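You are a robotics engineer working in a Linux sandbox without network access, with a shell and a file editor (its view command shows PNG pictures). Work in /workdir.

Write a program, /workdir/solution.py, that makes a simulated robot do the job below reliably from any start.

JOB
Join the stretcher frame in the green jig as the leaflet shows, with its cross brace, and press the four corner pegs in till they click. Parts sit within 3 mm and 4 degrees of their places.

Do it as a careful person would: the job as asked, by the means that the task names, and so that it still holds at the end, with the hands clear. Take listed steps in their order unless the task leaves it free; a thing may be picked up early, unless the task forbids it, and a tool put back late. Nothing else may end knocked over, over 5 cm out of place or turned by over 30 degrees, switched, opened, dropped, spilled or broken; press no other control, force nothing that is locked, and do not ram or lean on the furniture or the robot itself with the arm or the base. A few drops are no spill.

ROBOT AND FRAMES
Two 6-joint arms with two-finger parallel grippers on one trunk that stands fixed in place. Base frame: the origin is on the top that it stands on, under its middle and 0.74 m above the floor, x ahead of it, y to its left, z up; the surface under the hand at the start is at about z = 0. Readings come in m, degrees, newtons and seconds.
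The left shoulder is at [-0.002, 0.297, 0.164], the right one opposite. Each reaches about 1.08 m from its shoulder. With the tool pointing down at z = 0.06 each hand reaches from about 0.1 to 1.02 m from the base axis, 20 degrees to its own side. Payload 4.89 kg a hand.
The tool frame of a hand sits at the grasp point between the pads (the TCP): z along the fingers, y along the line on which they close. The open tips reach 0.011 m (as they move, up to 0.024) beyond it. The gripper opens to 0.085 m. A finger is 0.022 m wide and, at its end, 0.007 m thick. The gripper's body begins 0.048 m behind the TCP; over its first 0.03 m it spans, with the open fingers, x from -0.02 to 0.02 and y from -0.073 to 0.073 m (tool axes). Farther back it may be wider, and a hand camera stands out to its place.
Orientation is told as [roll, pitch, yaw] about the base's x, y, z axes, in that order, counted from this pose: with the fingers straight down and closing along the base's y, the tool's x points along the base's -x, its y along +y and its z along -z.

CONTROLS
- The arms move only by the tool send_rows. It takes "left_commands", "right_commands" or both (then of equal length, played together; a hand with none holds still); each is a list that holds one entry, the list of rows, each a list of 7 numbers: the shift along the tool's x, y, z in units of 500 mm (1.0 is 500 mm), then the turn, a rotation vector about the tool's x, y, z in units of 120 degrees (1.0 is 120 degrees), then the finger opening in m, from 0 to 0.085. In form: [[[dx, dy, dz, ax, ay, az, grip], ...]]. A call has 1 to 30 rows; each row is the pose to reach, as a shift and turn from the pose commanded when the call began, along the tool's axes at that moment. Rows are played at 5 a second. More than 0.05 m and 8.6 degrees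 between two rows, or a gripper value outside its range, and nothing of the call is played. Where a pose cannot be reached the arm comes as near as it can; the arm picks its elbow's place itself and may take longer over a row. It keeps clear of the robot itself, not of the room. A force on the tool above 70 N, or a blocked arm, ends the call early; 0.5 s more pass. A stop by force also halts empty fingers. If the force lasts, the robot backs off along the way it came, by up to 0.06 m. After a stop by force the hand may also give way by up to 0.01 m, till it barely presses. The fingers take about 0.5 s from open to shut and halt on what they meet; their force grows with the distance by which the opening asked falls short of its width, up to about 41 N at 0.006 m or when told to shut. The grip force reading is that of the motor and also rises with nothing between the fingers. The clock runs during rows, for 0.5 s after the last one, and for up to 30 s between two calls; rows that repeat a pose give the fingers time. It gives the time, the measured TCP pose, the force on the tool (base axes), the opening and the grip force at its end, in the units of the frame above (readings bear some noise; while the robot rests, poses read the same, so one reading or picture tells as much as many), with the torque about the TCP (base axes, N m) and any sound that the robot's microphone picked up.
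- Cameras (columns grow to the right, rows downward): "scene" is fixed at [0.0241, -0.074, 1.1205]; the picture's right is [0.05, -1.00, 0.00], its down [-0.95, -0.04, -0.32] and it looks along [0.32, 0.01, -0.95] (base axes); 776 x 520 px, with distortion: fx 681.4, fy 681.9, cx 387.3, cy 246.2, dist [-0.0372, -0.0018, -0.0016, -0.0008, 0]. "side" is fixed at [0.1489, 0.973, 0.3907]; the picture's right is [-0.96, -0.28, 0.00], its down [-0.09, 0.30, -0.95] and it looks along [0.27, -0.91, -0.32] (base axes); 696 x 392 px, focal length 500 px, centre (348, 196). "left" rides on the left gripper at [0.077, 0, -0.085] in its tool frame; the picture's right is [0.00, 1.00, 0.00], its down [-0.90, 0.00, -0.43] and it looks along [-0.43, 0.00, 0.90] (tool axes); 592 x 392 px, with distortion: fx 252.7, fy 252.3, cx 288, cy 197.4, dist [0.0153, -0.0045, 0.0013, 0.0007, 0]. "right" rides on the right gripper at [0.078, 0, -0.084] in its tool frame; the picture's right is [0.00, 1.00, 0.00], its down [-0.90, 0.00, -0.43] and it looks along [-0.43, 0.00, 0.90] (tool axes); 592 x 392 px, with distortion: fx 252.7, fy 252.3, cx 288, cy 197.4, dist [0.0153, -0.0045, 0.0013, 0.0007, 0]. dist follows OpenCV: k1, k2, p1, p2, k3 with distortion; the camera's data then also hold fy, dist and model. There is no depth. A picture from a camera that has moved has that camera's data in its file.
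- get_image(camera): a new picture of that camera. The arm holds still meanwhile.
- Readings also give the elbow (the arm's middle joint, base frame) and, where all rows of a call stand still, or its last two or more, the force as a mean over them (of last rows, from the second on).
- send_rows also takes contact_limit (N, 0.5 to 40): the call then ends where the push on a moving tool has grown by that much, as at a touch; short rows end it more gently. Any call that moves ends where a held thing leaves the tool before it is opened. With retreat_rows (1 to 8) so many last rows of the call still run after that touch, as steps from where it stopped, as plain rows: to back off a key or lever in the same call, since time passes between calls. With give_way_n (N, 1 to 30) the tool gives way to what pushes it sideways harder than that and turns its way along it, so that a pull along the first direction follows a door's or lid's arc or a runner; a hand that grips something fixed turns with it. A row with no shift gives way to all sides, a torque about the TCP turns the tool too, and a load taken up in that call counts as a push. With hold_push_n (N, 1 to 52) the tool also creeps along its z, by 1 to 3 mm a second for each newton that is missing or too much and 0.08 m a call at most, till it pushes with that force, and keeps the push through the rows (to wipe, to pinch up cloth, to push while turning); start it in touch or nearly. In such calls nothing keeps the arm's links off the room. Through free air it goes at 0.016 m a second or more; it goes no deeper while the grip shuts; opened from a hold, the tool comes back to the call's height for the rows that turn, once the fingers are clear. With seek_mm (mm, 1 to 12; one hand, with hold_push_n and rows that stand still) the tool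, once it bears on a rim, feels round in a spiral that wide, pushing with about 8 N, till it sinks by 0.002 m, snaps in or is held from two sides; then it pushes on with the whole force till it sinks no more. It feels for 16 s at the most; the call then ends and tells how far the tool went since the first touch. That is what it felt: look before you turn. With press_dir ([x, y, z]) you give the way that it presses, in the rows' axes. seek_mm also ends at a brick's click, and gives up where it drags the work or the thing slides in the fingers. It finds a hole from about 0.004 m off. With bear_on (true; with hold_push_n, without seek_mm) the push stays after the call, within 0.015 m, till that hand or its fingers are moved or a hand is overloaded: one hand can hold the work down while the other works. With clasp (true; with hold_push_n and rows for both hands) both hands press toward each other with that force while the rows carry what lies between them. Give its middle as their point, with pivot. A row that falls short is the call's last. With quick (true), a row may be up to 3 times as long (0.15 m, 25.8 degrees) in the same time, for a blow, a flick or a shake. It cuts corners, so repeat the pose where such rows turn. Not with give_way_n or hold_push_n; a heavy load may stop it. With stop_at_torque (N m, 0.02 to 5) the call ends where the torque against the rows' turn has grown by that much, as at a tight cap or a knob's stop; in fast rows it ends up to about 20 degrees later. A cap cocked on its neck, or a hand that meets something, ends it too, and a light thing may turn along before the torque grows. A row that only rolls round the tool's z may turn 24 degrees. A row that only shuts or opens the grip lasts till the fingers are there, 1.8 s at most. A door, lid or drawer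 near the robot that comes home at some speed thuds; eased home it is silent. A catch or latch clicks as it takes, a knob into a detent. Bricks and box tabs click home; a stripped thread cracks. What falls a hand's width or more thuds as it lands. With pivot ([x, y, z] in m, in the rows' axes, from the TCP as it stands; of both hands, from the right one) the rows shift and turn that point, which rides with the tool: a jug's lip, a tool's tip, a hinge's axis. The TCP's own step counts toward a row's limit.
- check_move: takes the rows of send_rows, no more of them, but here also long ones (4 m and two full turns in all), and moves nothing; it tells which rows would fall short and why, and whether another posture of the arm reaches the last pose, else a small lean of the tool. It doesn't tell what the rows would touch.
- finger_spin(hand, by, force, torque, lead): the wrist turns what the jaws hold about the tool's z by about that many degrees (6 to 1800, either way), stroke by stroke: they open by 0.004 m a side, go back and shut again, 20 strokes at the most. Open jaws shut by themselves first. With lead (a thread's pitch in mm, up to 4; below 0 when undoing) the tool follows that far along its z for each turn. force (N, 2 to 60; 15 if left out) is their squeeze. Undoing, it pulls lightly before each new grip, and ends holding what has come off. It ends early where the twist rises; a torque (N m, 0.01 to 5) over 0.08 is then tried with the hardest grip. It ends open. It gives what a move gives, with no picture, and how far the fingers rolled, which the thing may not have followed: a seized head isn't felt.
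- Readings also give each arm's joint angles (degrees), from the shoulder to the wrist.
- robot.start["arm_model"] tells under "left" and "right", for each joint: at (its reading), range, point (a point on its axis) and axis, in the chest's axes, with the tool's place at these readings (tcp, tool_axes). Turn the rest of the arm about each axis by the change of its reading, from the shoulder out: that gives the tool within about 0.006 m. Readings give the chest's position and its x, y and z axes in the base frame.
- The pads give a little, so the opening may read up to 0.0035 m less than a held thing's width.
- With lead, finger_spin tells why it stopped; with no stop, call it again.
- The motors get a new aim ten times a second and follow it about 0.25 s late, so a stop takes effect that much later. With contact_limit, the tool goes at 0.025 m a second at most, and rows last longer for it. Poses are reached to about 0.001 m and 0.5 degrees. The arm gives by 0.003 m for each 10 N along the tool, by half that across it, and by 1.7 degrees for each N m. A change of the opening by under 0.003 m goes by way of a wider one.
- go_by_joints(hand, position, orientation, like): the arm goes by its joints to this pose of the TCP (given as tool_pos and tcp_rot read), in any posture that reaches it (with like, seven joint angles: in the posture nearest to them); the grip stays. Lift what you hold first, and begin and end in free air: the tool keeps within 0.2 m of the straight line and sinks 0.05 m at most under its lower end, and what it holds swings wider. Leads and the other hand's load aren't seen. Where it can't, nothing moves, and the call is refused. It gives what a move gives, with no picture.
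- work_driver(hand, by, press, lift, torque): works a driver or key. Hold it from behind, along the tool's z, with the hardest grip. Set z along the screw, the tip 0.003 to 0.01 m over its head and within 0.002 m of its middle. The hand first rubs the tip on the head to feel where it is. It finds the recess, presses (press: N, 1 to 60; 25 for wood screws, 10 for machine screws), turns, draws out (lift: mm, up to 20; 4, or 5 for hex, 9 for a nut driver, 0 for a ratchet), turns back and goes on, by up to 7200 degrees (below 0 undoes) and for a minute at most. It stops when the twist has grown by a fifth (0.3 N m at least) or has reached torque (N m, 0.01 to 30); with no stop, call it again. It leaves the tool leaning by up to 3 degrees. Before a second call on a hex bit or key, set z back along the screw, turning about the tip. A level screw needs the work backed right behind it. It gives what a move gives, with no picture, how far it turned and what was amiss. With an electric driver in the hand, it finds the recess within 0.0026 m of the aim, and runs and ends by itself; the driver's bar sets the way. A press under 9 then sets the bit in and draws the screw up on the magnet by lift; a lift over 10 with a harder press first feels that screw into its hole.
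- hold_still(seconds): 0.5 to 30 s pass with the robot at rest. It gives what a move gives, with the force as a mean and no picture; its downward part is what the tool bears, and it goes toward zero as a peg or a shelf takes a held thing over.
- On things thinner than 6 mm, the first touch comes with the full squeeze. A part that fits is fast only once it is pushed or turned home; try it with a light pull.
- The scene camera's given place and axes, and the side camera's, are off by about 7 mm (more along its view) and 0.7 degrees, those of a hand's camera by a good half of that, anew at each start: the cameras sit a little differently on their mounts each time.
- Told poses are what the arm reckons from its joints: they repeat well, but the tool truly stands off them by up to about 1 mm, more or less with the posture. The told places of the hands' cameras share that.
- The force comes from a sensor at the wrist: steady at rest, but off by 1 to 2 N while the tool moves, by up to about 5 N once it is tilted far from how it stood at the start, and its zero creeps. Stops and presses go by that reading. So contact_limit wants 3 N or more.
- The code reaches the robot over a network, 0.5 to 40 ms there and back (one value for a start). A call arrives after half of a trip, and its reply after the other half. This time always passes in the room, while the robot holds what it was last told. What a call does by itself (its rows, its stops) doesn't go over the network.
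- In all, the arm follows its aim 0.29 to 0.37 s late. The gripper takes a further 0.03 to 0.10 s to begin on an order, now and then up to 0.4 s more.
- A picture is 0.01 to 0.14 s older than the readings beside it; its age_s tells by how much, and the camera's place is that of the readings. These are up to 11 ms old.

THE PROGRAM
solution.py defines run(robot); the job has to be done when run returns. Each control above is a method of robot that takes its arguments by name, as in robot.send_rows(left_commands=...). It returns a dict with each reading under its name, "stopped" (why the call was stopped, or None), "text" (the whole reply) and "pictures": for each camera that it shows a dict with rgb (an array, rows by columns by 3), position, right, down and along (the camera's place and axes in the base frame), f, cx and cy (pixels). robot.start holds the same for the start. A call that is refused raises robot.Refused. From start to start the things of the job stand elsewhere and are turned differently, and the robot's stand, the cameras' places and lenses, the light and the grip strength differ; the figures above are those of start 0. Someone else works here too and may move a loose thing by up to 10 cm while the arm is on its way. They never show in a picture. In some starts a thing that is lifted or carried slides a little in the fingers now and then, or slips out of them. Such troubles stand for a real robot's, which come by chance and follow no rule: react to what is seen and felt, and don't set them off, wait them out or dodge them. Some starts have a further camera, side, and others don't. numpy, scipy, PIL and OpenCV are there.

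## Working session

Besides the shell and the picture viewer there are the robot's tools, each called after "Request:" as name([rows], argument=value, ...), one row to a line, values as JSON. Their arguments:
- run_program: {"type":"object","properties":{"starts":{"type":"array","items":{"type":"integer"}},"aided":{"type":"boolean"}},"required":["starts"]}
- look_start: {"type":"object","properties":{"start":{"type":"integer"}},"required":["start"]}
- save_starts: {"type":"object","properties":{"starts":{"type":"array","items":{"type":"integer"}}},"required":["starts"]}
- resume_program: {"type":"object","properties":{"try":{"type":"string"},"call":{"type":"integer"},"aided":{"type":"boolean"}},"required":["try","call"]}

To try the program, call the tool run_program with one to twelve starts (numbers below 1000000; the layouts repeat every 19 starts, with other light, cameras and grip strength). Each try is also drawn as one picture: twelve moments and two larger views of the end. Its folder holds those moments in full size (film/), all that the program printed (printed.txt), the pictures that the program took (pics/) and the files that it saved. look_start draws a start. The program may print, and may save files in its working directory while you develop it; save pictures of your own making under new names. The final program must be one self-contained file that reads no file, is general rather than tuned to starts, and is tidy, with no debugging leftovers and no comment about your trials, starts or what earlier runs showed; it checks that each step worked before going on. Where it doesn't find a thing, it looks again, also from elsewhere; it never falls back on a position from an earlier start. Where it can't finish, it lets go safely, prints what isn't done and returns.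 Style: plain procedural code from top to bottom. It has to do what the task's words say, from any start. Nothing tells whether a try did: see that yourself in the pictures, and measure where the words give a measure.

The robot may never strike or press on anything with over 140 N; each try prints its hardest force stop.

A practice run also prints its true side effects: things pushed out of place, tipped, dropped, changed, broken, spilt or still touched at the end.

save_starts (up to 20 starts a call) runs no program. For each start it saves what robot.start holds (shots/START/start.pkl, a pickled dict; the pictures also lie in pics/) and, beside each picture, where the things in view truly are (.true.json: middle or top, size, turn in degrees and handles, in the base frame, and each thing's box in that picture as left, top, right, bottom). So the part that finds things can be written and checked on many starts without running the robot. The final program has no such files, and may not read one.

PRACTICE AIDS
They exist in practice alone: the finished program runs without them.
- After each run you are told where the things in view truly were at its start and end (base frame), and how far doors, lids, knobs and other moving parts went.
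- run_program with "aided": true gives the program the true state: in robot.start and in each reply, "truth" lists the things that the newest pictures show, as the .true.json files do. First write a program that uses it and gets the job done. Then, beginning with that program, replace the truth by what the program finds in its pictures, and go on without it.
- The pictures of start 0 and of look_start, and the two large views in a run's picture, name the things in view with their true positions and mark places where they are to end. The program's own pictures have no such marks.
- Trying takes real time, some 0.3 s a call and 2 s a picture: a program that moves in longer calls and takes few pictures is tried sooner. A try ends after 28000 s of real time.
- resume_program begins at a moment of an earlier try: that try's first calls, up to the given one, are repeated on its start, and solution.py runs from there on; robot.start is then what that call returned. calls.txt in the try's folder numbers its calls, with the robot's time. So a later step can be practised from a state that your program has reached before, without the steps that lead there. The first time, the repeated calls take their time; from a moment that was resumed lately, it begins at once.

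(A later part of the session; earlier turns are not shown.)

```bash
cd /workdir; ls -la . src runs; wc -l src/*.py; cat src/p1_shapes.py
```

```text
.:
total 144
drwxr-xr-x  8 agent agent  4096 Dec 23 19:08 .
drwxr-xr-x 22 root  root   4096 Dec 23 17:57 ..
-rw-r--r--  1 agent agent   802 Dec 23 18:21 arm0.py
-rw-r--r--  1 agent agent  2231 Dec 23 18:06 base.py
-rw-r--r--  1 agent agent  1034 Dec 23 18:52 dbg_common.py
-rw-r--r--  1 agent agent  1043 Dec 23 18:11 dev.py
-rw-r--r--  1 agent agent  1347 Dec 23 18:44 explore1.py
-rw-r--r--  1 agent agent  6307 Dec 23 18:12 geo.py
-rw-r--r--  1 agent agent  3691 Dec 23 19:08 lib.py
-rw-r--r--  1 agent agent  1578 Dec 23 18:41 pfit.py
drwxr-xr-x  2 agent agent  4096 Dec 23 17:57 pics
drwxr-xr-x 17 agent agent  4096 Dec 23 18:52 runs
drwxr-xr-x 21 agent agent  4096 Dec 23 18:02 shots
-rw-r--r--  1 agent agent 43996 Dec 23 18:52 solution.py
drwxr-xr-x  2 agent agent  4096 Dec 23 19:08 src
drwxr-xr-x  3 agent agent  4096 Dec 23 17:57 start0
-rw-r--r--  1 agent agent   861 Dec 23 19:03 t_cal.py
-rw-r--r--  1 agent agent  2269 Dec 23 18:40 t_geo.py
-rw-r--r--  1 agent agent  2667 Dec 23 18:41 t_geo2.py
-rw-r--r--  1 agent agent  1443 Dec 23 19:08 t_plan.py
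-rw-r--r--  1 agent agent  1023 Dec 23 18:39 t_room.py
-rw-r--r--  1 agent agent   313 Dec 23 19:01 t_scan.py
-rw-r--r--  1 agent agent  1089 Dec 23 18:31 tk.py
drwxr-xr-x  2 agent agent  4096 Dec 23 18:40 tmp
-rw-r--r--  1 agent agent   311 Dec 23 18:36 truth.py

runs:
total 68
drwxr-xr-x 17 agent agent 4096 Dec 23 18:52 .
drwxr-xr-x  8 agent agent 4096 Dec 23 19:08 ..
drwxr-xr-x  4 agent agent 4096 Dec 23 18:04 002_start0
drwxr-xr-x  4 agent agent 4096 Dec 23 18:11 003_start18
drwxr-xr-x  4 agent agent 4096 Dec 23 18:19 004_start18
drwxr-xr-x  4 agent agent 4096 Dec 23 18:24 005_start18
drwxr-xr-x  4 agent agent 4096 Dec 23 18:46 006_start0
drwxr-xr-x  4 agent agent 4096 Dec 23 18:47 006_start12
drwxr-xr-x  4 agent agent 4096 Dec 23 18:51 007_start0
drwxr-xr-x  4 agent agent 4096 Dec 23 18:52 007_start13
drwxr-xr-x  4 agent agent 4096 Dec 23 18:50 007_start15
drwxr-xr-x  4 agent agent 4096 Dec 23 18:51 007_start2
drwxr-xr-x  4 agent agent 4096 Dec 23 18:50 007_start3
drwxr-xr-x  4 agent agent 4096 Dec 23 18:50 007_start5
drwxr-xr-x  4 agent agent 4096 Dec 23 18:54 008_start15
drwxr-xr-x  4 agent agent 4096 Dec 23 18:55 008_start3
drwxr-xr-x  4 agent agent 4096 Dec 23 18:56 008_start5

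src:
total 92
drwxr-xr-x 2 agent agent  4096 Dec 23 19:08 .
drwxr-xr-x 8 agent agent  4096 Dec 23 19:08 ..
-rw-r--r-- 1 agent agent 11322 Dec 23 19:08 p1_shapes.py
-rw-r--r-- 1 agent agent 14519 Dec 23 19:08 p2_arms.py
-rw-r--r-- 1 agent agent  9107 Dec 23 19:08 p3_pictures.py
-rw-r--r-- 1 agent agent  8572 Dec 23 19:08 p4_room.py
-rw-r--r-- 1 agent agent 16841 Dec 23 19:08 p5_parts.py
-rw-r--r-- 1 agent agent  9123 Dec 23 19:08 p6_grasps.py
  281 src/p1_shapes.py
  287 src/p2_arms.py
  178 src/p3_pictures.py
  156 src/p4_room.py
  313 src/p5_parts.py
  162 src/p6_grasps.py
 1377 total
"""Joins the stretcher frame in its jig: long bars, cross brace, short bars, corner pegs.

Lengths are in metres and angles in degrees. A pose is a 4 x 4 matrix in the base frame,
unless it is said to be relative to something else. Parts are found by fitting the edges of
their shapes to the hand cameras' pictures.
"""
from itertools import product
from types import SimpleNamespace as Record

import cv2
import numpy as np
from scipy.optimize import least_squares
from scipy.spatial.transform import Rotation

HANDS = ("left", "right")
OTHER = {"left": "right", "right": "left"}


class Setback(Exception):
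    """A step did not work out. It can be tried again after a new look."""


class NoWay(Setback):
    """An arm has no clear way to where it should go, and has not moved."""


# ---------------------------------------------------------------- poses

def pose(position=(0, 0, 0), rotation=np.eye(3)):
    matrix = np.eye(4)
    matrix[:3, :3], matrix[:3, 3] = rotation, position
    return matrix


def shift(x=0.0, y=0.0, z=0.0):
    return pose((x, y, z))


def turn(axis, degrees):
    i, j = {"x": (1, 2), "y": (2, 0), "z": (0, 1)}[axis]
    matrix = np.eye(4)
    matrix[i, i] = matrix[j, j] = np.cos(np.radians(degrees))
    matrix[j, i] = np.sin(np.radians(degrees))
    matrix[i, j] = -matrix[j, i]
    return matrix


def from_twist(twist):
    return pose(twist[:3], Rotation.from_rotvec(twist[3:]).as_matrix())


def to_twist(matrix):
    return np.concatenate([matrix[:3, 3], Rotation.from_matrix(matrix[:3, :3]).as_rotvec()])


def inverse(matrix):
    return np.linalg.inv(matrix)


def apply(matrix, points):
    """The points moved by a pose, or by each of a stack of poses."""
    moved = np.asarray(points, float) @ np.swapaxes(matrix[..., :3, :3], -1, -2)
    return moved + (matrix[:3, 3] if matrix.ndim == 2 else matrix[..., None, :3, 3])


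def dot(first, second):
    return np.einsum("...i,...i->...", first, second)


def length(vectors):
    return np.sqrt(dot(vectors, vectors))


def unit(vectors):
    return vectors / (length(vectors)[..., None] + 1e-12)


def heading(matrix):
    return np.degrees(np.arctan2(matrix[1, 0], matrix[0, 0]))


def apart(first, second):
    """Distance and angle between two poses."""
    twist = to_twist(inverse(first) @ second)
    return length(twist[:3]), np.degrees(length(twist[3:]))


DOWN = turn("y", 180)


# ---------------------------------------------------------------- shapes
# A shape has boxes that fill it and edge samples: point, tangent, the normals of both faces, tone.

def box(x, y, z):
    """A box from its three ranges; a single number is a half width."""
    return np.transpose([sorted(r) if np.ndim(r) else (-r, r) for r in (x, y, z)])


def line_samples(start, end, face_a, face_b, spacing):
    start, end = np.array(start, float), np.array(end, float)
    count = max(1, round(length(end - start) / spacing))
    return [(start + (end - start) * (k + 0.6) / (count + 0.2), unit(end - start), face_a, face_b)
            for k in range(count)]


def prism_samples(profile, sides, spacing):
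    """The convex edges of a counterclockwise (x, z) profile that is drawn out along y."""
    corners = np.array([(x, 0, z) for x, z in profile], float)
    runs = unit(np.roll(corners, -1, axis=0) - corners)
    faces = np.cross((0, 1, 0), runs)
    samples = []
    for k, corner in enumerate(corners):
        following = corners[(k + 1) % len(corners)]
        for y, outward in zip(sides, (-1, 1)):
            samples += line_samples(corner + (0, y, 0), following + (0, y, 0),
                                    faces[k], (0, outward, 0), spacing)
        if runs[k - 1] @ faces[k] > 0:
            samples += line_samples(corner + (0, sides[0], 0), corner + (0, sides[1], 0),
                                    faces[k - 1], faces[k], spacing * 0.6)
    return samples


def box_samples(corners, spacing):
    (x0, y0, z0), (x1, y1, z1) = corners
    return prism_samples([(x0, z0), (x1, z0), (x1, z1), (x0, z1)], (y0, y1), spacing)


def radial(degrees):
    return np.array([np.cos(np.radians(degrees)), np.sin(np.radians(degrees)), 0.0])


def hole_samples(x, z, radius, up):
    return [((x, 0, z) + radius * radial(a), radial(a + 90), (0, 0, up), (0, 0, up))
            for a in range(0, 360, 45)]


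def cylinder_samples(radius, low, high):
    samples = []
    for a in range(0, 360, 20):
        for z, up in ((low, -1), (high, 1)):
            samples.append((radius * radial(a) + (0, 0, z), radial(a + 90), radial(a), (0, 0, up)))
        samples += line_samples(radius * radial(a) + (0, 0, low), radius * radial(a) + (0, 0, high),
                                radial(a - 10), radial(a + 10), 0.003)
    return samples


def cylinder_boxes(radius, low, high):
    return [box(*(radius * radial(a)[:2]), (low, high)) for a in (20, 45, 70)]


def surface_points(boxes, spacing):
    """Points that cover the faces of the boxes."""
    points = []
    for low, high in boxes:
        ticks = [np.linspace(a, b, int((b - a) / spacing) + 2) for a, b in zip(low, high)]
        grid = np.stack(np.meshgrid(*ticks), axis=-1).reshape(-1, 3)
        points.append(grid[(np.isclose(grid, low) | np.isclose(grid, high)).any(axis=1)])
    return np.concatenate(points)


def outline(samples, tone):
    """The samples, to be used only on the outline: that mix of red, green and blue is higher inside."""
    return [(*sample, tone) for sample in samples]


def make_shape(name, boxes, samples):
    boxes = np.array(boxes)
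    bounds = np.array([boxes[:, 0].min(axis=0), boxes[:, 1].max(axis=0)])
    samples = np.array([(*sample, (0, 0, 0))[:5] for sample in samples], float)
    return Record(name=name, boxes=boxes, bounds=bounds, samples=samples, surface=surface_points(boxes, 0.008))


def bar_shape(name, half_length, half_width, lap_side, notch=0.0, hole=0.0):
    """A bar along x whose ends are cut to half its thickness on the side lap_side (+1: top)."""
    shoulder, h = half_length - LAP, BAR_HEIGHT / 2
    steps = [(half_length, 0), (shoulder, 0), (shoulder, h)]
    if notch:
        steps += [(notch, h), (notch, 0)]
    profile = [(half_length, -h)] + steps + [(-x, z) for x, z in steps[::-1]] + [(-half_length, -h)]
    profile = [(x, z * lap_side) for x, z in profile[::lap_side]]
    samples = prism_samples(profile, (-half_width, half_width), 0.011)
    boxes = [box(half_length, half_width, (-h * lap_side, 0))]
    for end in (-1, 1):
        inner = notch if notch else -shoulder
        boxes.append(box((end * inner, end * shoulder), half_width, h))
        if hole:
            samples += hole_samples(end * (half_length - half_width), 0, hole, lap_side)
            samples += hole_samples(end * (half_length - half_width), -h * lap_side, hole, -lap_side)
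    return make_shape(name, boxes, samples)


BAR_HEIGHT, LAP = 0.018, 0.0325
CORNER_X, CORNER_Y = 0.111, 0.0855
LONG_BAR = bar_shape("long bar", 0.127, 0.016, 1, notch=0.0117, hole=0.0042)
SHORT_BAR = bar_shape("short bar", 0.1015, 0.016, -1, hole=0.0045)
BRACE = bar_shape("cross brace", 0.1015, 0.011, -1)

# The peg's origin is under its head, and its z points from the shaft to the head.
HEAD_RADIUS, HEAD_HEIGHT, SHAFT_RADIUS, SHAFT_LENGTH = 0.008, 0.011, 0.004, 0.016
PEG = make_shape("peg", cylinder_boxes(0.0079, 0, HEAD_HEIGHT) + cylinder_boxes(0.0036, -SHAFT_LENGTH, 0),
                 outline(cylinder_samples(0.0079, 0, 0.0106) + cylinder_samples(0.0036, -0.015, 0), (1, -1.8, 0)))

# The origins of jig and board are in the middle of their top faces.
BOARD_HEIGHT, PLATE_HEIGHT, BLOCK_HEIGHT = 0.014, 0.020, 0.0075
PLATE = box(0.1492, 0.1244, (-PLATE_HEIGHT, 0))
BLOCKS = [box((sx * x0, sx * x1), (sy * y0, sy * y1), (0, BLOCK_HEIGHT))
          for sx, sy in product((-1, 1), repeat=2)
          for x0, x1, y0, y1 in ((0.0681, 0.0901, 0.1021, 0.1151), (0.0681, 0.0901, 0.0564, 0.0689),
                                 (0.1278, 0.1406, 0.0739, 0.0971))]
JIG = make_shape("jig", [PLATE] + BLOCKS, outline(box_samples(PLATE, 0.02), (-1, 1, 0))
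                 + outline([s for block in BLOCKS for s in box_samples(block, 0.01)], (1, -1.5, 0)))
SLAB, RACK = box(0.155, 0.4, (-BOARD_HEIGHT, 0)), box(0.1015, (-0.3747, -0.3487), (0, 0.018))
BOARD = make_shape("board", [SLAB, RACK], outline(box_samples(SLAB, 0.02), (-1, 0, 1)) + box_samples(RACK, 0.02))

# The leaflet's origin is in the middle of its lower edge, and its z runs up the leaning sheet.
SHEET, LEAFLET_LEAN = box((0, 0.003), 0.21, (0, 0.3)), 30.0
LEAFLET = make_shape("leaflet", [SHEET], outline(box_samples(SHEET, 0.02), (0, 0, 1)))


WIDE_OPEN = 0.085


def fingertip_reach(opening):
    """How far the fingertips stand beyond the TCP; they swing on links as they open."""
    return 0.024 - 0.0572 + np.sqrt(0.0572 ** 2 - (opening / 2 - 0.006) ** 2)


def gripper_boxes(opening):
    """The fingers, their links and the gripper's body, in the tool's frame."""
    half, tip = opening / 2, fingertip_reach(opening)
    boxes = [box(0.021, 0.04, (-0.08, -0.048))]
    for side in (-1, 1):
        boxes += [box(0.011, (side * half, side * (half + 0.0075)), (tip - 0.038, tip)),
                  box(0.011, (side * half, side * (half + 0.016)), (tip - 0.040, tip - 0.016)),
                  box(0.02, (side * half * 0.6, side * (half + 0.030)), (tip - 0.06, tip - 0.036)),
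                  box(0.02, (side * 0.01, side * (0.062 + half * 0.26)), (-0.09, tip - 0.055))]
    return np.array(boxes)


WRIST_AND_CAMERA = np.array([box(0.038, 0.038, (-0.16, -0.095)), box((0.03, 0.102), 0.022, (-0.122, -0.078))])


def box_distance(points, boxes):
    """Signed distance from each point to the nearest box."""
    nearest, columns = np.inf, np.moveaxis(points, -1, 0).copy()
    for low, high in boxes:
        beyond = np.array([np.maximum(a - column, column - b) for column, a, b in zip(columns, low, high)])
        outside = np.sqrt(np.sum(np.maximum(beyond, 0) ** 2, axis=0))
        nearest = np.minimum(nearest, outside + np.minimum(beyond.max(axis=0), 0))
    return nearest


def rays_hit(points, target, boxes, behind=False):
    """Whether a box lies between each point and the target or, with behind, anywhere on that line."""
    starts, rays = points.T[:, None].copy(), (target - points).T[:, None].copy() + 1e-12
    first = (boxes[:, 0].T[..., None] + 0.0002 - starts) / rays
    second = (boxes[:, 1].T[..., None] - 0.0002 - starts) / rays
    enter, leave = np.minimum(first, second).max(axis=0), np.maximum(first, second).min(axis=0)
    return ((enter < leave) & (enter < 1) & (behind | (leave > 0))).any(axis=0)


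def thing(shape, place):
    return Record(shape=shape, pose=place, tries=0)


def known_things(world, leave_out=None):
    """Everything that is known to lie on the table."""
    things = [world.board, world.jig, *world.joined, *world.loose]
    return [item for item in things if item is not leave_out]


def distance_to_things(points, things):
    """Distance from each point to the nearest of the things or to the table."""
    nearest = points[..., 2].copy()
    for item in things:
        local = apply(inverse(item.pose), points)
        near = box_distance(local, item.shape.bounds[None]) < nearest
        nearest[near] = np.minimum(nearest[near], box_distance(local[near], item.shape.boxes))
    return nearest
```

```bash
cd /workdir; cat src/p2_arms.py
```

```text
# ---------------------------------------------------------------- the arms
# A posture is six joint angles: pan, shoulder, elbow and three of the wrist. The right arm is
# the mirror image of the left one.

ARM_BASE = np.array([0.06, 0.42, 0.1638])
UPPER_ARM, FOREARM, WRIST_OFFSET, WRIST_LINK, TOOL_LENGTH = 0.425, 0.392, 0.134, 0.1, 0.242
JOINT_LOW = np.array([-165, -90, 12, -62, 22, -170])
JOINT_HIGH = np.array([165, 105, 156, 268, 158, 170])
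MIRROR = {"left": np.eye(4), "right": np.diag([1.0, -1.0, 1.0, 1.0])}
UP = np.array([0.0, 0.0, 1.0])
RESTING = np.array([-8.0, -12.0, 104.0, 92.0, 90.0, 0.0])
FOLDED = np.array([98.0, 2.0, 22.0, 24.0, 90.0, 0.0])
TRAVEL_HEIGHT = 0.068


def pan_axes(pan):
    """The level directions in which the arm reaches and in which its shoulder stands out."""
    sine, cosine, zero = np.sin(pan), np.cos(pan), np.zeros_like(pan)
    return np.stack([cosine, -sine, zero], axis=-1), np.stack([-sine, -cosine, zero], axis=-1)


def arm_links(hand, postures):
    """For each posture: the tool's pose, and the links as (start, end, radius)."""
    pan, shoulder, elbow, bend, twist, roll = np.radians(np.atleast_2d(postures)).T[:, :, None]
    out, side = pan_axes(pan[:, 0])
    lean = shoulder + elbow - bend
    base = np.broadcast_to(ARM_BASE, out.shape)
    knee = base + UPPER_ARM * (np.sin(shoulder) * out + np.cos(shoulder) * UP)
    wrist = knee + FOREARM * (np.sin(shoulder + elbow) * out + np.cos(shoulder + elbow) * UP)
    link = np.cos(lean) * out - np.sin(lean) * UP
    z = np.cos(twist) * side - np.sin(twist) * (np.cos(lean) * UP + np.sin(lean) * out)
    x = np.sin(roll) * np.cross(z, link) - np.cos(roll) * link
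    bend_point = wrist + WRIST_OFFSET * side
    twist_point = bend_point + WRIST_LINK * link
    tool = np.tile(np.eye(4), (len(out), 1, 1))
    tool[:, :3] = np.stack([x, np.cross(z, x), z, twist_point + TOOL_LENGTH * z], axis=-1)
    links = [(base - 0.13 * UP, base + 0.02 * UP, 0.07), (base, base + 0.145 * side, 0.062),
             (base + 0.138 * side, knee + 0.138 * side, 0.052),
             (knee + 0.015 * side, knee + 0.145 * side, 0.062),
             (knee + 0.007 * side, wrist + 0.007 * side, 0.046), (wrist - 0.008 * side, bend_point, 0.047),
             (bend_point - 0.015 * link, twist_point, 0.045),
             (twist_point - 0.015 * z, twist_point + 0.15 * z, 0.042)]
    flip = np.diag(MIRROR[hand])[:3]
    return MIRROR[hand] @ tool @ MIRROR[hand], [(a * flip, b * flip, radius) for a, b, radius in links]


def postures_for(hand, tools):
    """The elbow-up posture for each pose of the tool; NaN where there is none within the limits."""
    tools = MIRROR[hand] @ np.reshape(tools, (-1, 4, 4)) @ MIRROR[hand]
    x, z = tools[:, :3, 0], tools[:, :3, 2]
    reach = tools[:, :3, 3] - TOOL_LENGTH * z - ARM_BASE
    with np.errstate(invalid="ignore"):
        pan = np.arctan2(-reach[:, 1], reach[:, 0]) - np.arcsin(WRIST_OFFSET / length(reach[:, :2]))
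        out, side = pan_axes(pan)
        lean = np.arctan2(-dot(z, out), -z[:, 2])
        link = np.cos(lean)[:, None] * out - np.sin(lean)[:, None] * UP
        wrist = reach - WRIST_LINK * link
        far, high = dot(wrist, out), wrist[:, 2]
        elbow = np.arccos((far ** 2 + high ** 2 - UPPER_ARM ** 2 - FOREARM ** 2) / (2 * UPPER_ARM * FOREARM))
        shoulder = np.arctan2(far, high) - np.arctan2(FOREARM * np.sin(elbow), UPPER_ARM + FOREARM * np.cos(elbow))
        twist = np.arccos(dot(z, side))
        roll = np.arctan2(np.sum(x * np.cross(z, link), axis=1), -dot(x, link))
    return np.degrees(np.stack([pan, shoulder, elbow, shoulder + elbow - lean, twist, roll], axis=1))


def arm_spheres(hand, postures, opening):
    """Spheres that cover the arm and its gripper: centres, radii and the number of each one's link."""
    tools, links = arm_links(hand, postures)
    centres, radii, numbers = [], [], []
    for number, (start, end, radius) in enumerate(links):
        count = int(length(end[0] - start[0]) / 0.045) + 2
        centres.append(start[:, None] + (end - start)[:, None] * np.linspace(0, 1, count)[:, None])
        radii += [radius] * count
        numbers += [number] * count
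    half, tip = opening / 2, fingertip_reach(opening)
    gripper = [(0, 0, -0.068, 0.028), (0.045, 0, -0.11, 0.022), (0.083, 0, -0.098, 0.024)]
    for side in (-1, 1):
        gripper += [(0, side * (half + 0.004), tip - 0.010, 0.013), (0, side * (half + 0.008), tip - 0.03, 0.016),
                    (0, side * (half * 0.6 + 0.026), -0.05, 0.025)]
    centres.append(apply(tools, np.array(gripper)[:, :3]))
    radii += [sphere[3] for sphere in gripper]
    numbers += [len(links)] * len(gripper)
    return np.concatenate(centres, axis=1), np.array(radii), np.array(numbers)


def sphere_gaps(centres, radii, other_centres, other_radii):
    squares = (dot(centres, centres)[..., :, None] + dot(other_centres, other_centres)[..., None, :]
               - 2 * centres @ np.swapaxes(other_centres, -1, -2))
    return (np.sqrt(np.maximum(squares, 0)) - radii[:, None] - other_radii).min(axis=(-1, -2))


def distance_to_room(world, points):
    """Distance from each point to the walls, the leaflet and the post between the arms."""
    walls = np.minimum(points[..., 1] - world.right_wall, world.far_wall - points[..., 0])
    leaflet = box_distance(apply(inverse(world.leaflet.pose), points), (SHEET + [(0, 0, 0), (0.2, 0, 0)])[None])
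    foot = box_distance(points, box((-0.13, 0.07), 0.045, (0, 0.12))[None])
    pole = box_distance(apply(turn("y", 15), points), box((-0.05, 0.04), 0.03, (0, 1.2))[None])
    return np.minimum(np.minimum(walls, leaflet), np.minimum(foot, pole))


def load_spheres(load, tools):
    """Spheres round a part whose pose is given in the tool's frame."""
    along = np.linspace(-1, 1, 9) * (load.shape.bounds[1, 0] - 0.008) if load.shape is not PEG else [0]
    return apply(tools @ load.pose, [(x, 0, 0) for x in along]), np.full(len(along), 0.018)


def spare_room(world, hand, postures, other_posture=None, load=None, meeting=False):
    """For each posture, by how much the arm stays clear of the room and the robot beyond the margins.

    The things on the table are left to finger_room, and so is the other gripper when the hands meet.
    """
    postures, other, load = np.atleast_2d(postures), OTHER[hand], load or world.held[hand]
    valid = ~np.isnan(postures).any(axis=1)
    postures = np.where(valid[:, None], postures, RESTING)
    other_posture = posture(world, other) if other_posture is None else other_posture
    centres, radii, numbers = arm_spheres(hand, postures, 0.06)
    others, other_radii, other_numbers = arm_spheres(other, other_posture, 0.06)

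    def links(first, last):
        chosen = (numbers >= first) & (numbers <= last)
        return centres[:, chosen], radii[chosen]

    other_arm = (others[:, other_numbers < 8], other_radii[other_numbers < 8]) if meeting else (others, other_radii)
    gaps = [(distance_to_room(world, links(2, 8)[0]) - links(2, 8)[1]).min(axis=1) - world.room_margin,
            (links(2, 7)[0][..., 2] - links(2, 7)[1]).min(axis=1) - 0.03,
            sphere_gaps(*links(6, 8), *links(0, 2)) - 0.02,
            sphere_gaps(*links(8, 8), *links(4, 4)) - 0.02,
            sphere_gaps(*links(0, 7), others, other_radii) - 0.035,
            sphere_gaps(*links(8, 8), *other_arm) - 0.02,
            np.minimum(postures - JOINT_LOW, JOINT_HIGH - postures).min(axis=1) * 0.004]
    if load:
        spheres = load_spheres(load, arm_links(hand, postures)[0])
        gaps += [(distance_to_room(world, spheres[0]) - spheres[1]).min(axis=1),
                 sphere_gaps(*spheres, *links(0, 4)) - 0.005, sphere_gaps(*spheres, *other_arm) - 0.005]
    if world.held[other] and not meeting:
        gaps.append(sphere_gaps(centres, radii, *load_spheres(world.held[other], arm_links(other, other_posture)[0])) - 0.01)
    return np.where(valid, np.min(gaps, axis=0), -1.0)


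def travel_room(world, hand, postures, other_posture=None):
    """Like spare_room, with the whole arm and its load kept above the things on the table."""
    centres, radii, numbers = arm_spheres(hand, postures, finger_gap(world, hand))
    low = (centres[:, numbers >= 2, 2] - radii[numbers >= 2]).min(axis=1)
    if world.held[hand]:
        low = np.minimum(low, load_spheres(world.held[hand], arm_links(hand, postures)[0])[0][..., 2].min(axis=1) - 0.016)
    return np.minimum(spare_room(world, hand, postures, other_posture), low - TRAVEL_HEIGHT)


# ---------------------------------------------------------------- moving

def tool_pose(world, hand):
    rotation = Rotation.from_euler("xyz", world.readings[hand + "_tcp_rot"], degrees=True).as_matrix()
    return pose(world.readings[hand + "_tool_pos"], rotation) @ DOWN


def posture(world, hand):
    return postures_for(hand, tool_pose(world, hand))[0]


def finger_gap(world, hand):
    return world.readings[hand + "_finger_gap"]


def as_rows(world, hand, start, tools):
    scale = np.array([0.5] * 3 + [np.radians(120)] * 3)
    rows = [(to_twist(inverse(start) @ tool) / scale).tolist() + [world.opening[hand]] for tool in tools]
    return {hand + "_commands": [rows]}


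def play(world, hand, tools, **options):
    """Moves the tool through the poses and lets it settle. Tells whether it was stopped."""
    start, tools = tool_pose(world, hand), list(tools) + [tools[-1]] * 2
    while tools:
        count = len(tools) if len(tools) <= 20 else 18
        world.readings = world.robot.send_rows(**as_rows(world, hand, start, tools[:count]), **options)
        world.heard += str(world.readings.get("heard", ""))
        start, tools = tools[count - 1], tools[count:]
        if "out of reach" in world.readings["text"]:
            raise Setback("the %s arm fell short" % hand)
        if world.readings["stopped"]:
            return True
    return False


def robot_agrees(world, hand, tools):
    """Whether the robot's own check finds that the tool can pass through the poses."""
    some = [tools[k] for k in np.unique(np.linspace(0, len(tools) - 1, 28).round().astype(int))]
    try:
        reply = world.robot.check_move(**as_rows(world, hand, tool_pose(world, hand), some))
    except world.robot.Refused:
        return True
    return "would fall short" not in reply["text"]


def poses_between(start, goal, step=0.044):
    distance, angle = apart(start, goal)
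    count = int(max(distance / step, angle / 7.7)) + 1
    twist = to_twist(inverse(start) @ goal)
    return [start @ from_twist(twist * k / count) for k in range(1, count + 1)]


def move_straight(world, hand, goal, step=0.04, **options):
    return play(world, hand, poses_between(tool_pose(world, hand), goal, step), **options)


def move_exactly(world, hand, goal):
    """A short straight move, corrected till the readings agree with the goal."""
    for _ in range(3):
        distance, angle = apart(tool_pose(world, hand), goal)
        if distance < 0.00025 and angle < 0.12:
            break
        if move_straight(world, hand, goal, step=0.02):
            raise Setback("a short move was stopped")


def set_opening(world, hand, opening):
    world.opening[hand] = float(opening)
    play(world, hand, [tool_pose(world, hand)])


def postures_along(waypoints):
    legs = [np.linspace(a, b, int(np.abs(b - a).max() / 2.5) + 2)[1:] for a, b in zip(waypoints, waypoints[1:])]
    return np.concatenate([waypoints[:1]] + legs)


def possible_routes(world, hand, start, goal):
    """The straight way between two postures, then ever wider detours."""
    yield np.array([start, goal])
    generator = np.random.default_rng(0)
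    for spread, stops in ((6, 1), (15, 1), (15, 2), (30, 1), (30, 2), (45, 2), (45, 3)):
        detours = generator.normal(0, spread, (80, stops + 2, 6)) * (1, 0.6, 1, 1, 0.4, 0.4)
        detours[:, :, 3] += detours[:, :, 1] + detours[:, :, 2] - 0.6 * detours[:, :, 3]
        detours[:, [0, -1]] = 0
        group = np.linspace(start, goal, stops + 2) + detours
        clear = (travel_room(world, hand, group[:, 1:-1].reshape(-1, 6)) > 0).reshape(len(group), -1).all(axis=1)
        yield from sorted(group[clear], key=lambda route: length(np.diff(route, axis=0)).sum())[:25]


def find_route(world, hand, goal):
    """Postures that lead to the goal posture clear of everything, or None."""
    start, refusals = posture(world, hand), 0
    allowed = np.minimum(travel_room(world, hand, np.array([start, goal])), 0) - 0.002
    for route in possible_routes(world, hand, start, goal):
        postures = postures_along(route)
        from_ends = np.abs(postures[:, None] - route[[0, -1]]).max(axis=2)
        needed = np.minimum(allowed + from_ends * 0.0002, -0.002).min(axis=1)
        if refusals < 4 and (travel_room(world, hand, postures) >= needed).all():
            if robot_agrees(world, hand, arm_links(hand, postures)[0]):
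                return postures
            refusals += 1
    return None


def follow_route(world, hand, postures):
    tools = arm_links(hand, postures)[0]
    kept = [tool_pose(world, hand)]
    for here, ahead in zip(tools, tools[1:]):
        distance, angle = apart(kept[-1], ahead)
        if distance > 0.043 or angle > 7.6:
            kept += poses_between(kept[-1], here)
    if play(world, hand, kept[1:] + poses_between(kept[-1], tools[-1])):
        raise Setback("the %s arm was stopped: %s" % (hand, world.readings["stopped"]))
    if apart(tool_pose(world, hand), tools[-1])[0] > 0.002:
        move_straight(world, hand, tools[-1])


def go_to_posture(world, hand, goal):
    route = find_route(world, hand, goal)
    if route is None:
        raise NoWay("there is no clear way for the %s arm" % hand)
    follow_route(world, hand, route)


def travel(world, hand, tool, then=()):
    """Takes the tool to a pose, after moving the other arm aside if it is in the way there or then."""
    postures = postures_for(hand, [tool, *then])
    choices = [(aside, spare_room(world, hand, postures, aside).min()) for aside in (None, RESTING, FOLDED)]
    enough = max(min(max(room for _, room in choices) - 0.001, 0.008), -0.01)
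    for aside in [aside for aside, room in choices if room >= enough]:
        if aside is not None:
            go_to_posture(world, OTHER[hand], aside)
        route = find_route(world, hand, postures[0])
        if route is not None and (not len(then) or robot_agrees(world, hand, [tool, *then])):
            return follow_route(world, hand, route)
    raise NoWay("there is no clear way for the %s arm" % hand)
```

```bash
cd /workdir; cat src/p3_pictures.py
```

```text
# ---------------------------------------------------------------- pictures

def camera_pose(view):
    return view.pose @ view.mount.pose


def to_pixels(view, local):
    """The pixels of points that are given in the camera's frame."""
    depth = np.maximum(local[..., 2], 0.001)
    x, y = local[..., 0] / depth, local[..., 1] / depth
    k1, k2, p1, p2 = view.distortion
    square = np.minimum(x * x + y * y, 3)
    gain = 1 + square * (k1 + square * k2) + 2 * (p1 * np.clip(y, -2, 2) + p2 * np.clip(x, -2, 2))
    return np.stack([x * gain + p2 * square, y * gain + p1 * square], axis=-1) * view.focal + view.centre


def project(view, points):
    return to_pixels(view, apply(inverse(camera_pose(view)), points))


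def read_at(image, pixels):
    """The image's values at the pixels; zero outside it."""
    flat = np.clip(pixels, -9, 9000).astype(np.float32).reshape(-1, pixels.shape[-2], 2)
    return cv2.remap(image, flat, None, cv2.INTER_LINEAR).reshape(pixels.shape[:-1] + image.shape[2:])


def spheres_in_sight(eyes, points, centres, radii):
    """Whether a sphere lies between the eye and each point."""
    rays, offsets = points - eyes[..., None, :], centres - eyes[..., None, :]
    along = unit(rays) @ np.swapaxes(offsets, -1, -2)
    across = dot(offsets, offsets)[..., None, :] - along ** 2
    return ((across < radii ** 2) & (along > 0) & (along < length(rays)[..., None])).any(axis=-1)


def free_pixels(world, view):
    """1 where the robot does not hide the room from the camera."""
    rows, columns = view.rgb.shape[:2]
    grid = np.stack(np.meshgrid(np.arange(1.0, columns + 1, 3), np.arange(1.0, rows + 1, 3)), axis=-1)
    flat = cv2.undistortPoints(((grid - view.centre) / view.focal).reshape(-1, 1, 2), np.eye(3), view.distortion)
    far = np.insert(flat[:, 0], 2, 1.0, axis=1) * 2
    hidden = np.zeros(len(far), bool)
    for hand in HANDS:
        centres, radii, numbers = arm_spheres(hand, posture(world, hand), finger_gap(world, hand))
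        if hand == view.camera or world.held[hand]:
            centres, radii = centres[:, numbers < 6], radii[numbers < 6]
        if hand == view.camera:
            hidden |= rays_hit(apply(view.mount.pose, far), view.mount.pose[:3, 3], gripper_boxes(finger_gap(world, hand)))
        hidden |= spheres_in_sight(camera_pose(view)[:3, 3], apply(camera_pose(view), far), centres[0], radii + 0.006)
    hidden = cv2.resize(hidden.reshape(grid.shape[:2]).astype(np.float32), None, fx=3, fy=3)[:rows, :columns]
    return cv2.erode((hidden < 0.5).astype(np.float32), np.ones((5, 5)), borderValue=0)


def make_view(world, camera, picture):
    carrier = tool_pose(world, camera) if camera in HANDS else np.eye(4)
    if camera not in world.mounts:
        axes = Rotation.from_matrix(np.transpose([picture[key] for key in ("right", "down", "along")]))
        world.mounts[camera] = Record(pose=inverse(carrier) @ pose(picture["position"], axes.as_matrix()))
    view = Record(camera=camera, pose=carrier, mount=world.mounts[camera], edges=None,
                  rgb=cv2.GaussianBlur(np.asarray(picture["rgb"], np.float32), (0, 0), 0.8),
                  focal=np.array([picture["f"], picture.get("fy", picture["f"])]),
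                  centre=np.array([picture["cx"], picture["cy"]]),
                  distortion=np.array(picture.get("dist", [0.0] * 4)[:4], float))
    view.free = free_pixels(world, view)
    return view


def take_view(world, camera):
    return make_view(world, camera, world.robot.get_image(camera=camera)["pictures"][camera])


# ---------------------------------------------------------------- fitting shapes to edges

FIXED = 1e-7
ON_ITS_FACE = np.array([0.02, 0.02, FIXED, FIXED, FIXED, 0.1])
ANY_WAY = np.array([0.01, 0.01, 0.01, 0.2, 0.2, 0.2])


def facing_samples(samples, eyes):
    """Which edge samples can be seen from each eye, as far as the faces that meet there tell."""
    sight = unit(eyes[..., None, :] - samples[:, 0])
    first, second = dot(sight, samples[:, 2]), dot(sight, samples[:, 3])
    return np.where(samples[:, 4].any(axis=1), first * second < 0, np.maximum(first, second) > 0.2)


def visible_samples(view, item, others):
    samples, eye = item.shape.samples, camera_pose(view)[:3, 3]
    local_eye = apply(inverse(item.pose), eye)
    samples = samples[facing_samples(samples, local_eye)]
    samples = samples[~rays_hit(samples[:, 0], local_eye, item.shape.boxes, behind=item.shape is PEG)]
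    points = apply(item.pose, samples[:, 0])
    hidden = np.zeros(len(points), bool)
    for other in others:
        if other is not item:
            back = inverse(other.pose)
            hidden |= rays_hit(apply(back, points + 0.002 * unit(eye - points)), apply(back, eye), other.shape.boxes)
    samples, points = samples[~hidden], points[~hidden]
    return samples[read_at(view.free, project(view, points)) > 0.9] if len(samples) else samples


def match_edges(view, item, others, reach):
    """Looks, up to reach pixels to either side, for the edge that belongs to each visible sample."""
    samples = visible_samples(view, item, others)
    if not len(samples):
        return None
    pixels, ahead, outside = (project(view, apply(item.pose, samples[:, 0] + 0.0005 * step))
                              for step in (0, samples[:, 1], samples[:, 2] + samples[:, 3]))
    tangents = unit(ahead - pixels)
    normals = tangents[:, ::-1] * (1, -1)
    normals *= np.where(dot(normals, outside - pixels) < 0, -1, 1)[:, None]
    steps = np.arange(-reach - 1.5, reach + 1.6, 0.5)
    lines = pixels[:, None] + steps[:, None] * normals[:, None]
    colours = np.mean([read_at(view.rgb, lines + side * tangents[:, None]) for side in (-1, 0, 1)], axis=0)
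    falls, steps, tones = colours[:, :-4] - colours[:, 4:], steps[2:-2], samples[:, None, 4]
    strength = np.where(tones.any(axis=-1), dot(falls, tones), length(falls) / np.sqrt(3))
    strength *= (read_at(view.free, lines[:, 2:-2]) > 0.5) / (colours.mean(axis=(1, 2))[:, None] + 25)
    before, middle, after = strength[:, :-2], strength[:, 1:-1], strength[:, 2:]
    peaks = np.where((middle >= before) & (middle > after), np.maximum(middle, 0), 0)
    best = np.arange(len(peaks)), (np.sqrt(peaks) * np.exp(-(steps[1:-1] / reach) ** 2)).argmax(axis=1)
    bend = np.minimum(before[best] + after[best] - 2 * middle[best], -1e-9)
    offsets = steps[1:-1][best[1]] + np.clip(0.25 * (before[best] - after[best]) / bend, -0.25, 0.25)
    return Record(view=view, item=item, points=samples[:, 0], normals=normals, offsets=offsets,
                  targets=pixels + offsets[:, None] * normals, trust=np.clip((peaks[best] - 0.015) / 0.05, 0, 1))


def all_matches(views, items, others, reach):
    matches = [match_edges(view, item, others, reach) for view in views for item in items]
    return [match for match in matches if match]


def edge_errors(matches):
    return np.concatenate([dot(project(m.view, apply(m.item.pose, m.points)) - m.targets, m.normals)
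                           for m in matches])


def adjust(views, items, others, unknowns, reaches):
    """Changes the unknown poses till the items' edges lie on those in the views.

    Each unknown is a list of records whose poses move as one, and the likely size of their
    error along the first one's axes.
    """
    starts = [(group[0].pose, [inverse(group[0].pose) @ record.pose for record in group]) for group, _ in unknowns]
    spreads = np.concatenate([spread for _, spread in unknowns])
    free, change = np.flatnonzero(spreads > FIXED), np.zeros(len(spreads))

    def errors_after(trial):
        for (group, _), (start, offsets), twist in zip(unknowns, starts, trial.reshape(-1, 6)):
            for record, offset in zip(group, offsets):
                record.pose = start @ from_twist(twist) @ offset
        return edge_errors(matches)

    for reach in reaches:
        matches = all_matches(views, items, others, reach)
        if not matches:
            return
        trust = np.concatenate([match.trust for match in matches])
        errors = errors_after(change)
        slopes = np.transpose([errors_after(change + nudge) - errors for nudge in 1e-6 * np.eye(len(change))[free]]) * 1e6
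        step, noise = np.zeros(len(free)), reach / 4
        for _ in range(4):
            weighted = slopes.T * trust / (noise ** 2 + (errors + slopes @ step) ** 2) / 2
            step = -np.linalg.solve(weighted @ slopes + np.diag(spreads[free] ** -2),
                                    weighted @ errors + change[free] / spreads[free] ** 2)
        change[free] += step
        errors_after(change)


def agreement(views, item, others):
    """The share of the item's visible edge samples that lie on edges in the views, and their number."""
    matches = all_matches(views, [item], others, 2)
    hits = np.concatenate([m.trust * np.exp(-(m.offsets / 1.3) ** 4) for m in matches] + [[]])
    return hits.sum() / max(len(hits), 1), len(hits)


def refit(views, item, others, spread=ANY_WAY, reaches=(6, 4, 3, 2, 2)):
    adjust(views, [item], others, [([item], spread)], reaches)
    return agreement(views, item, others)
```

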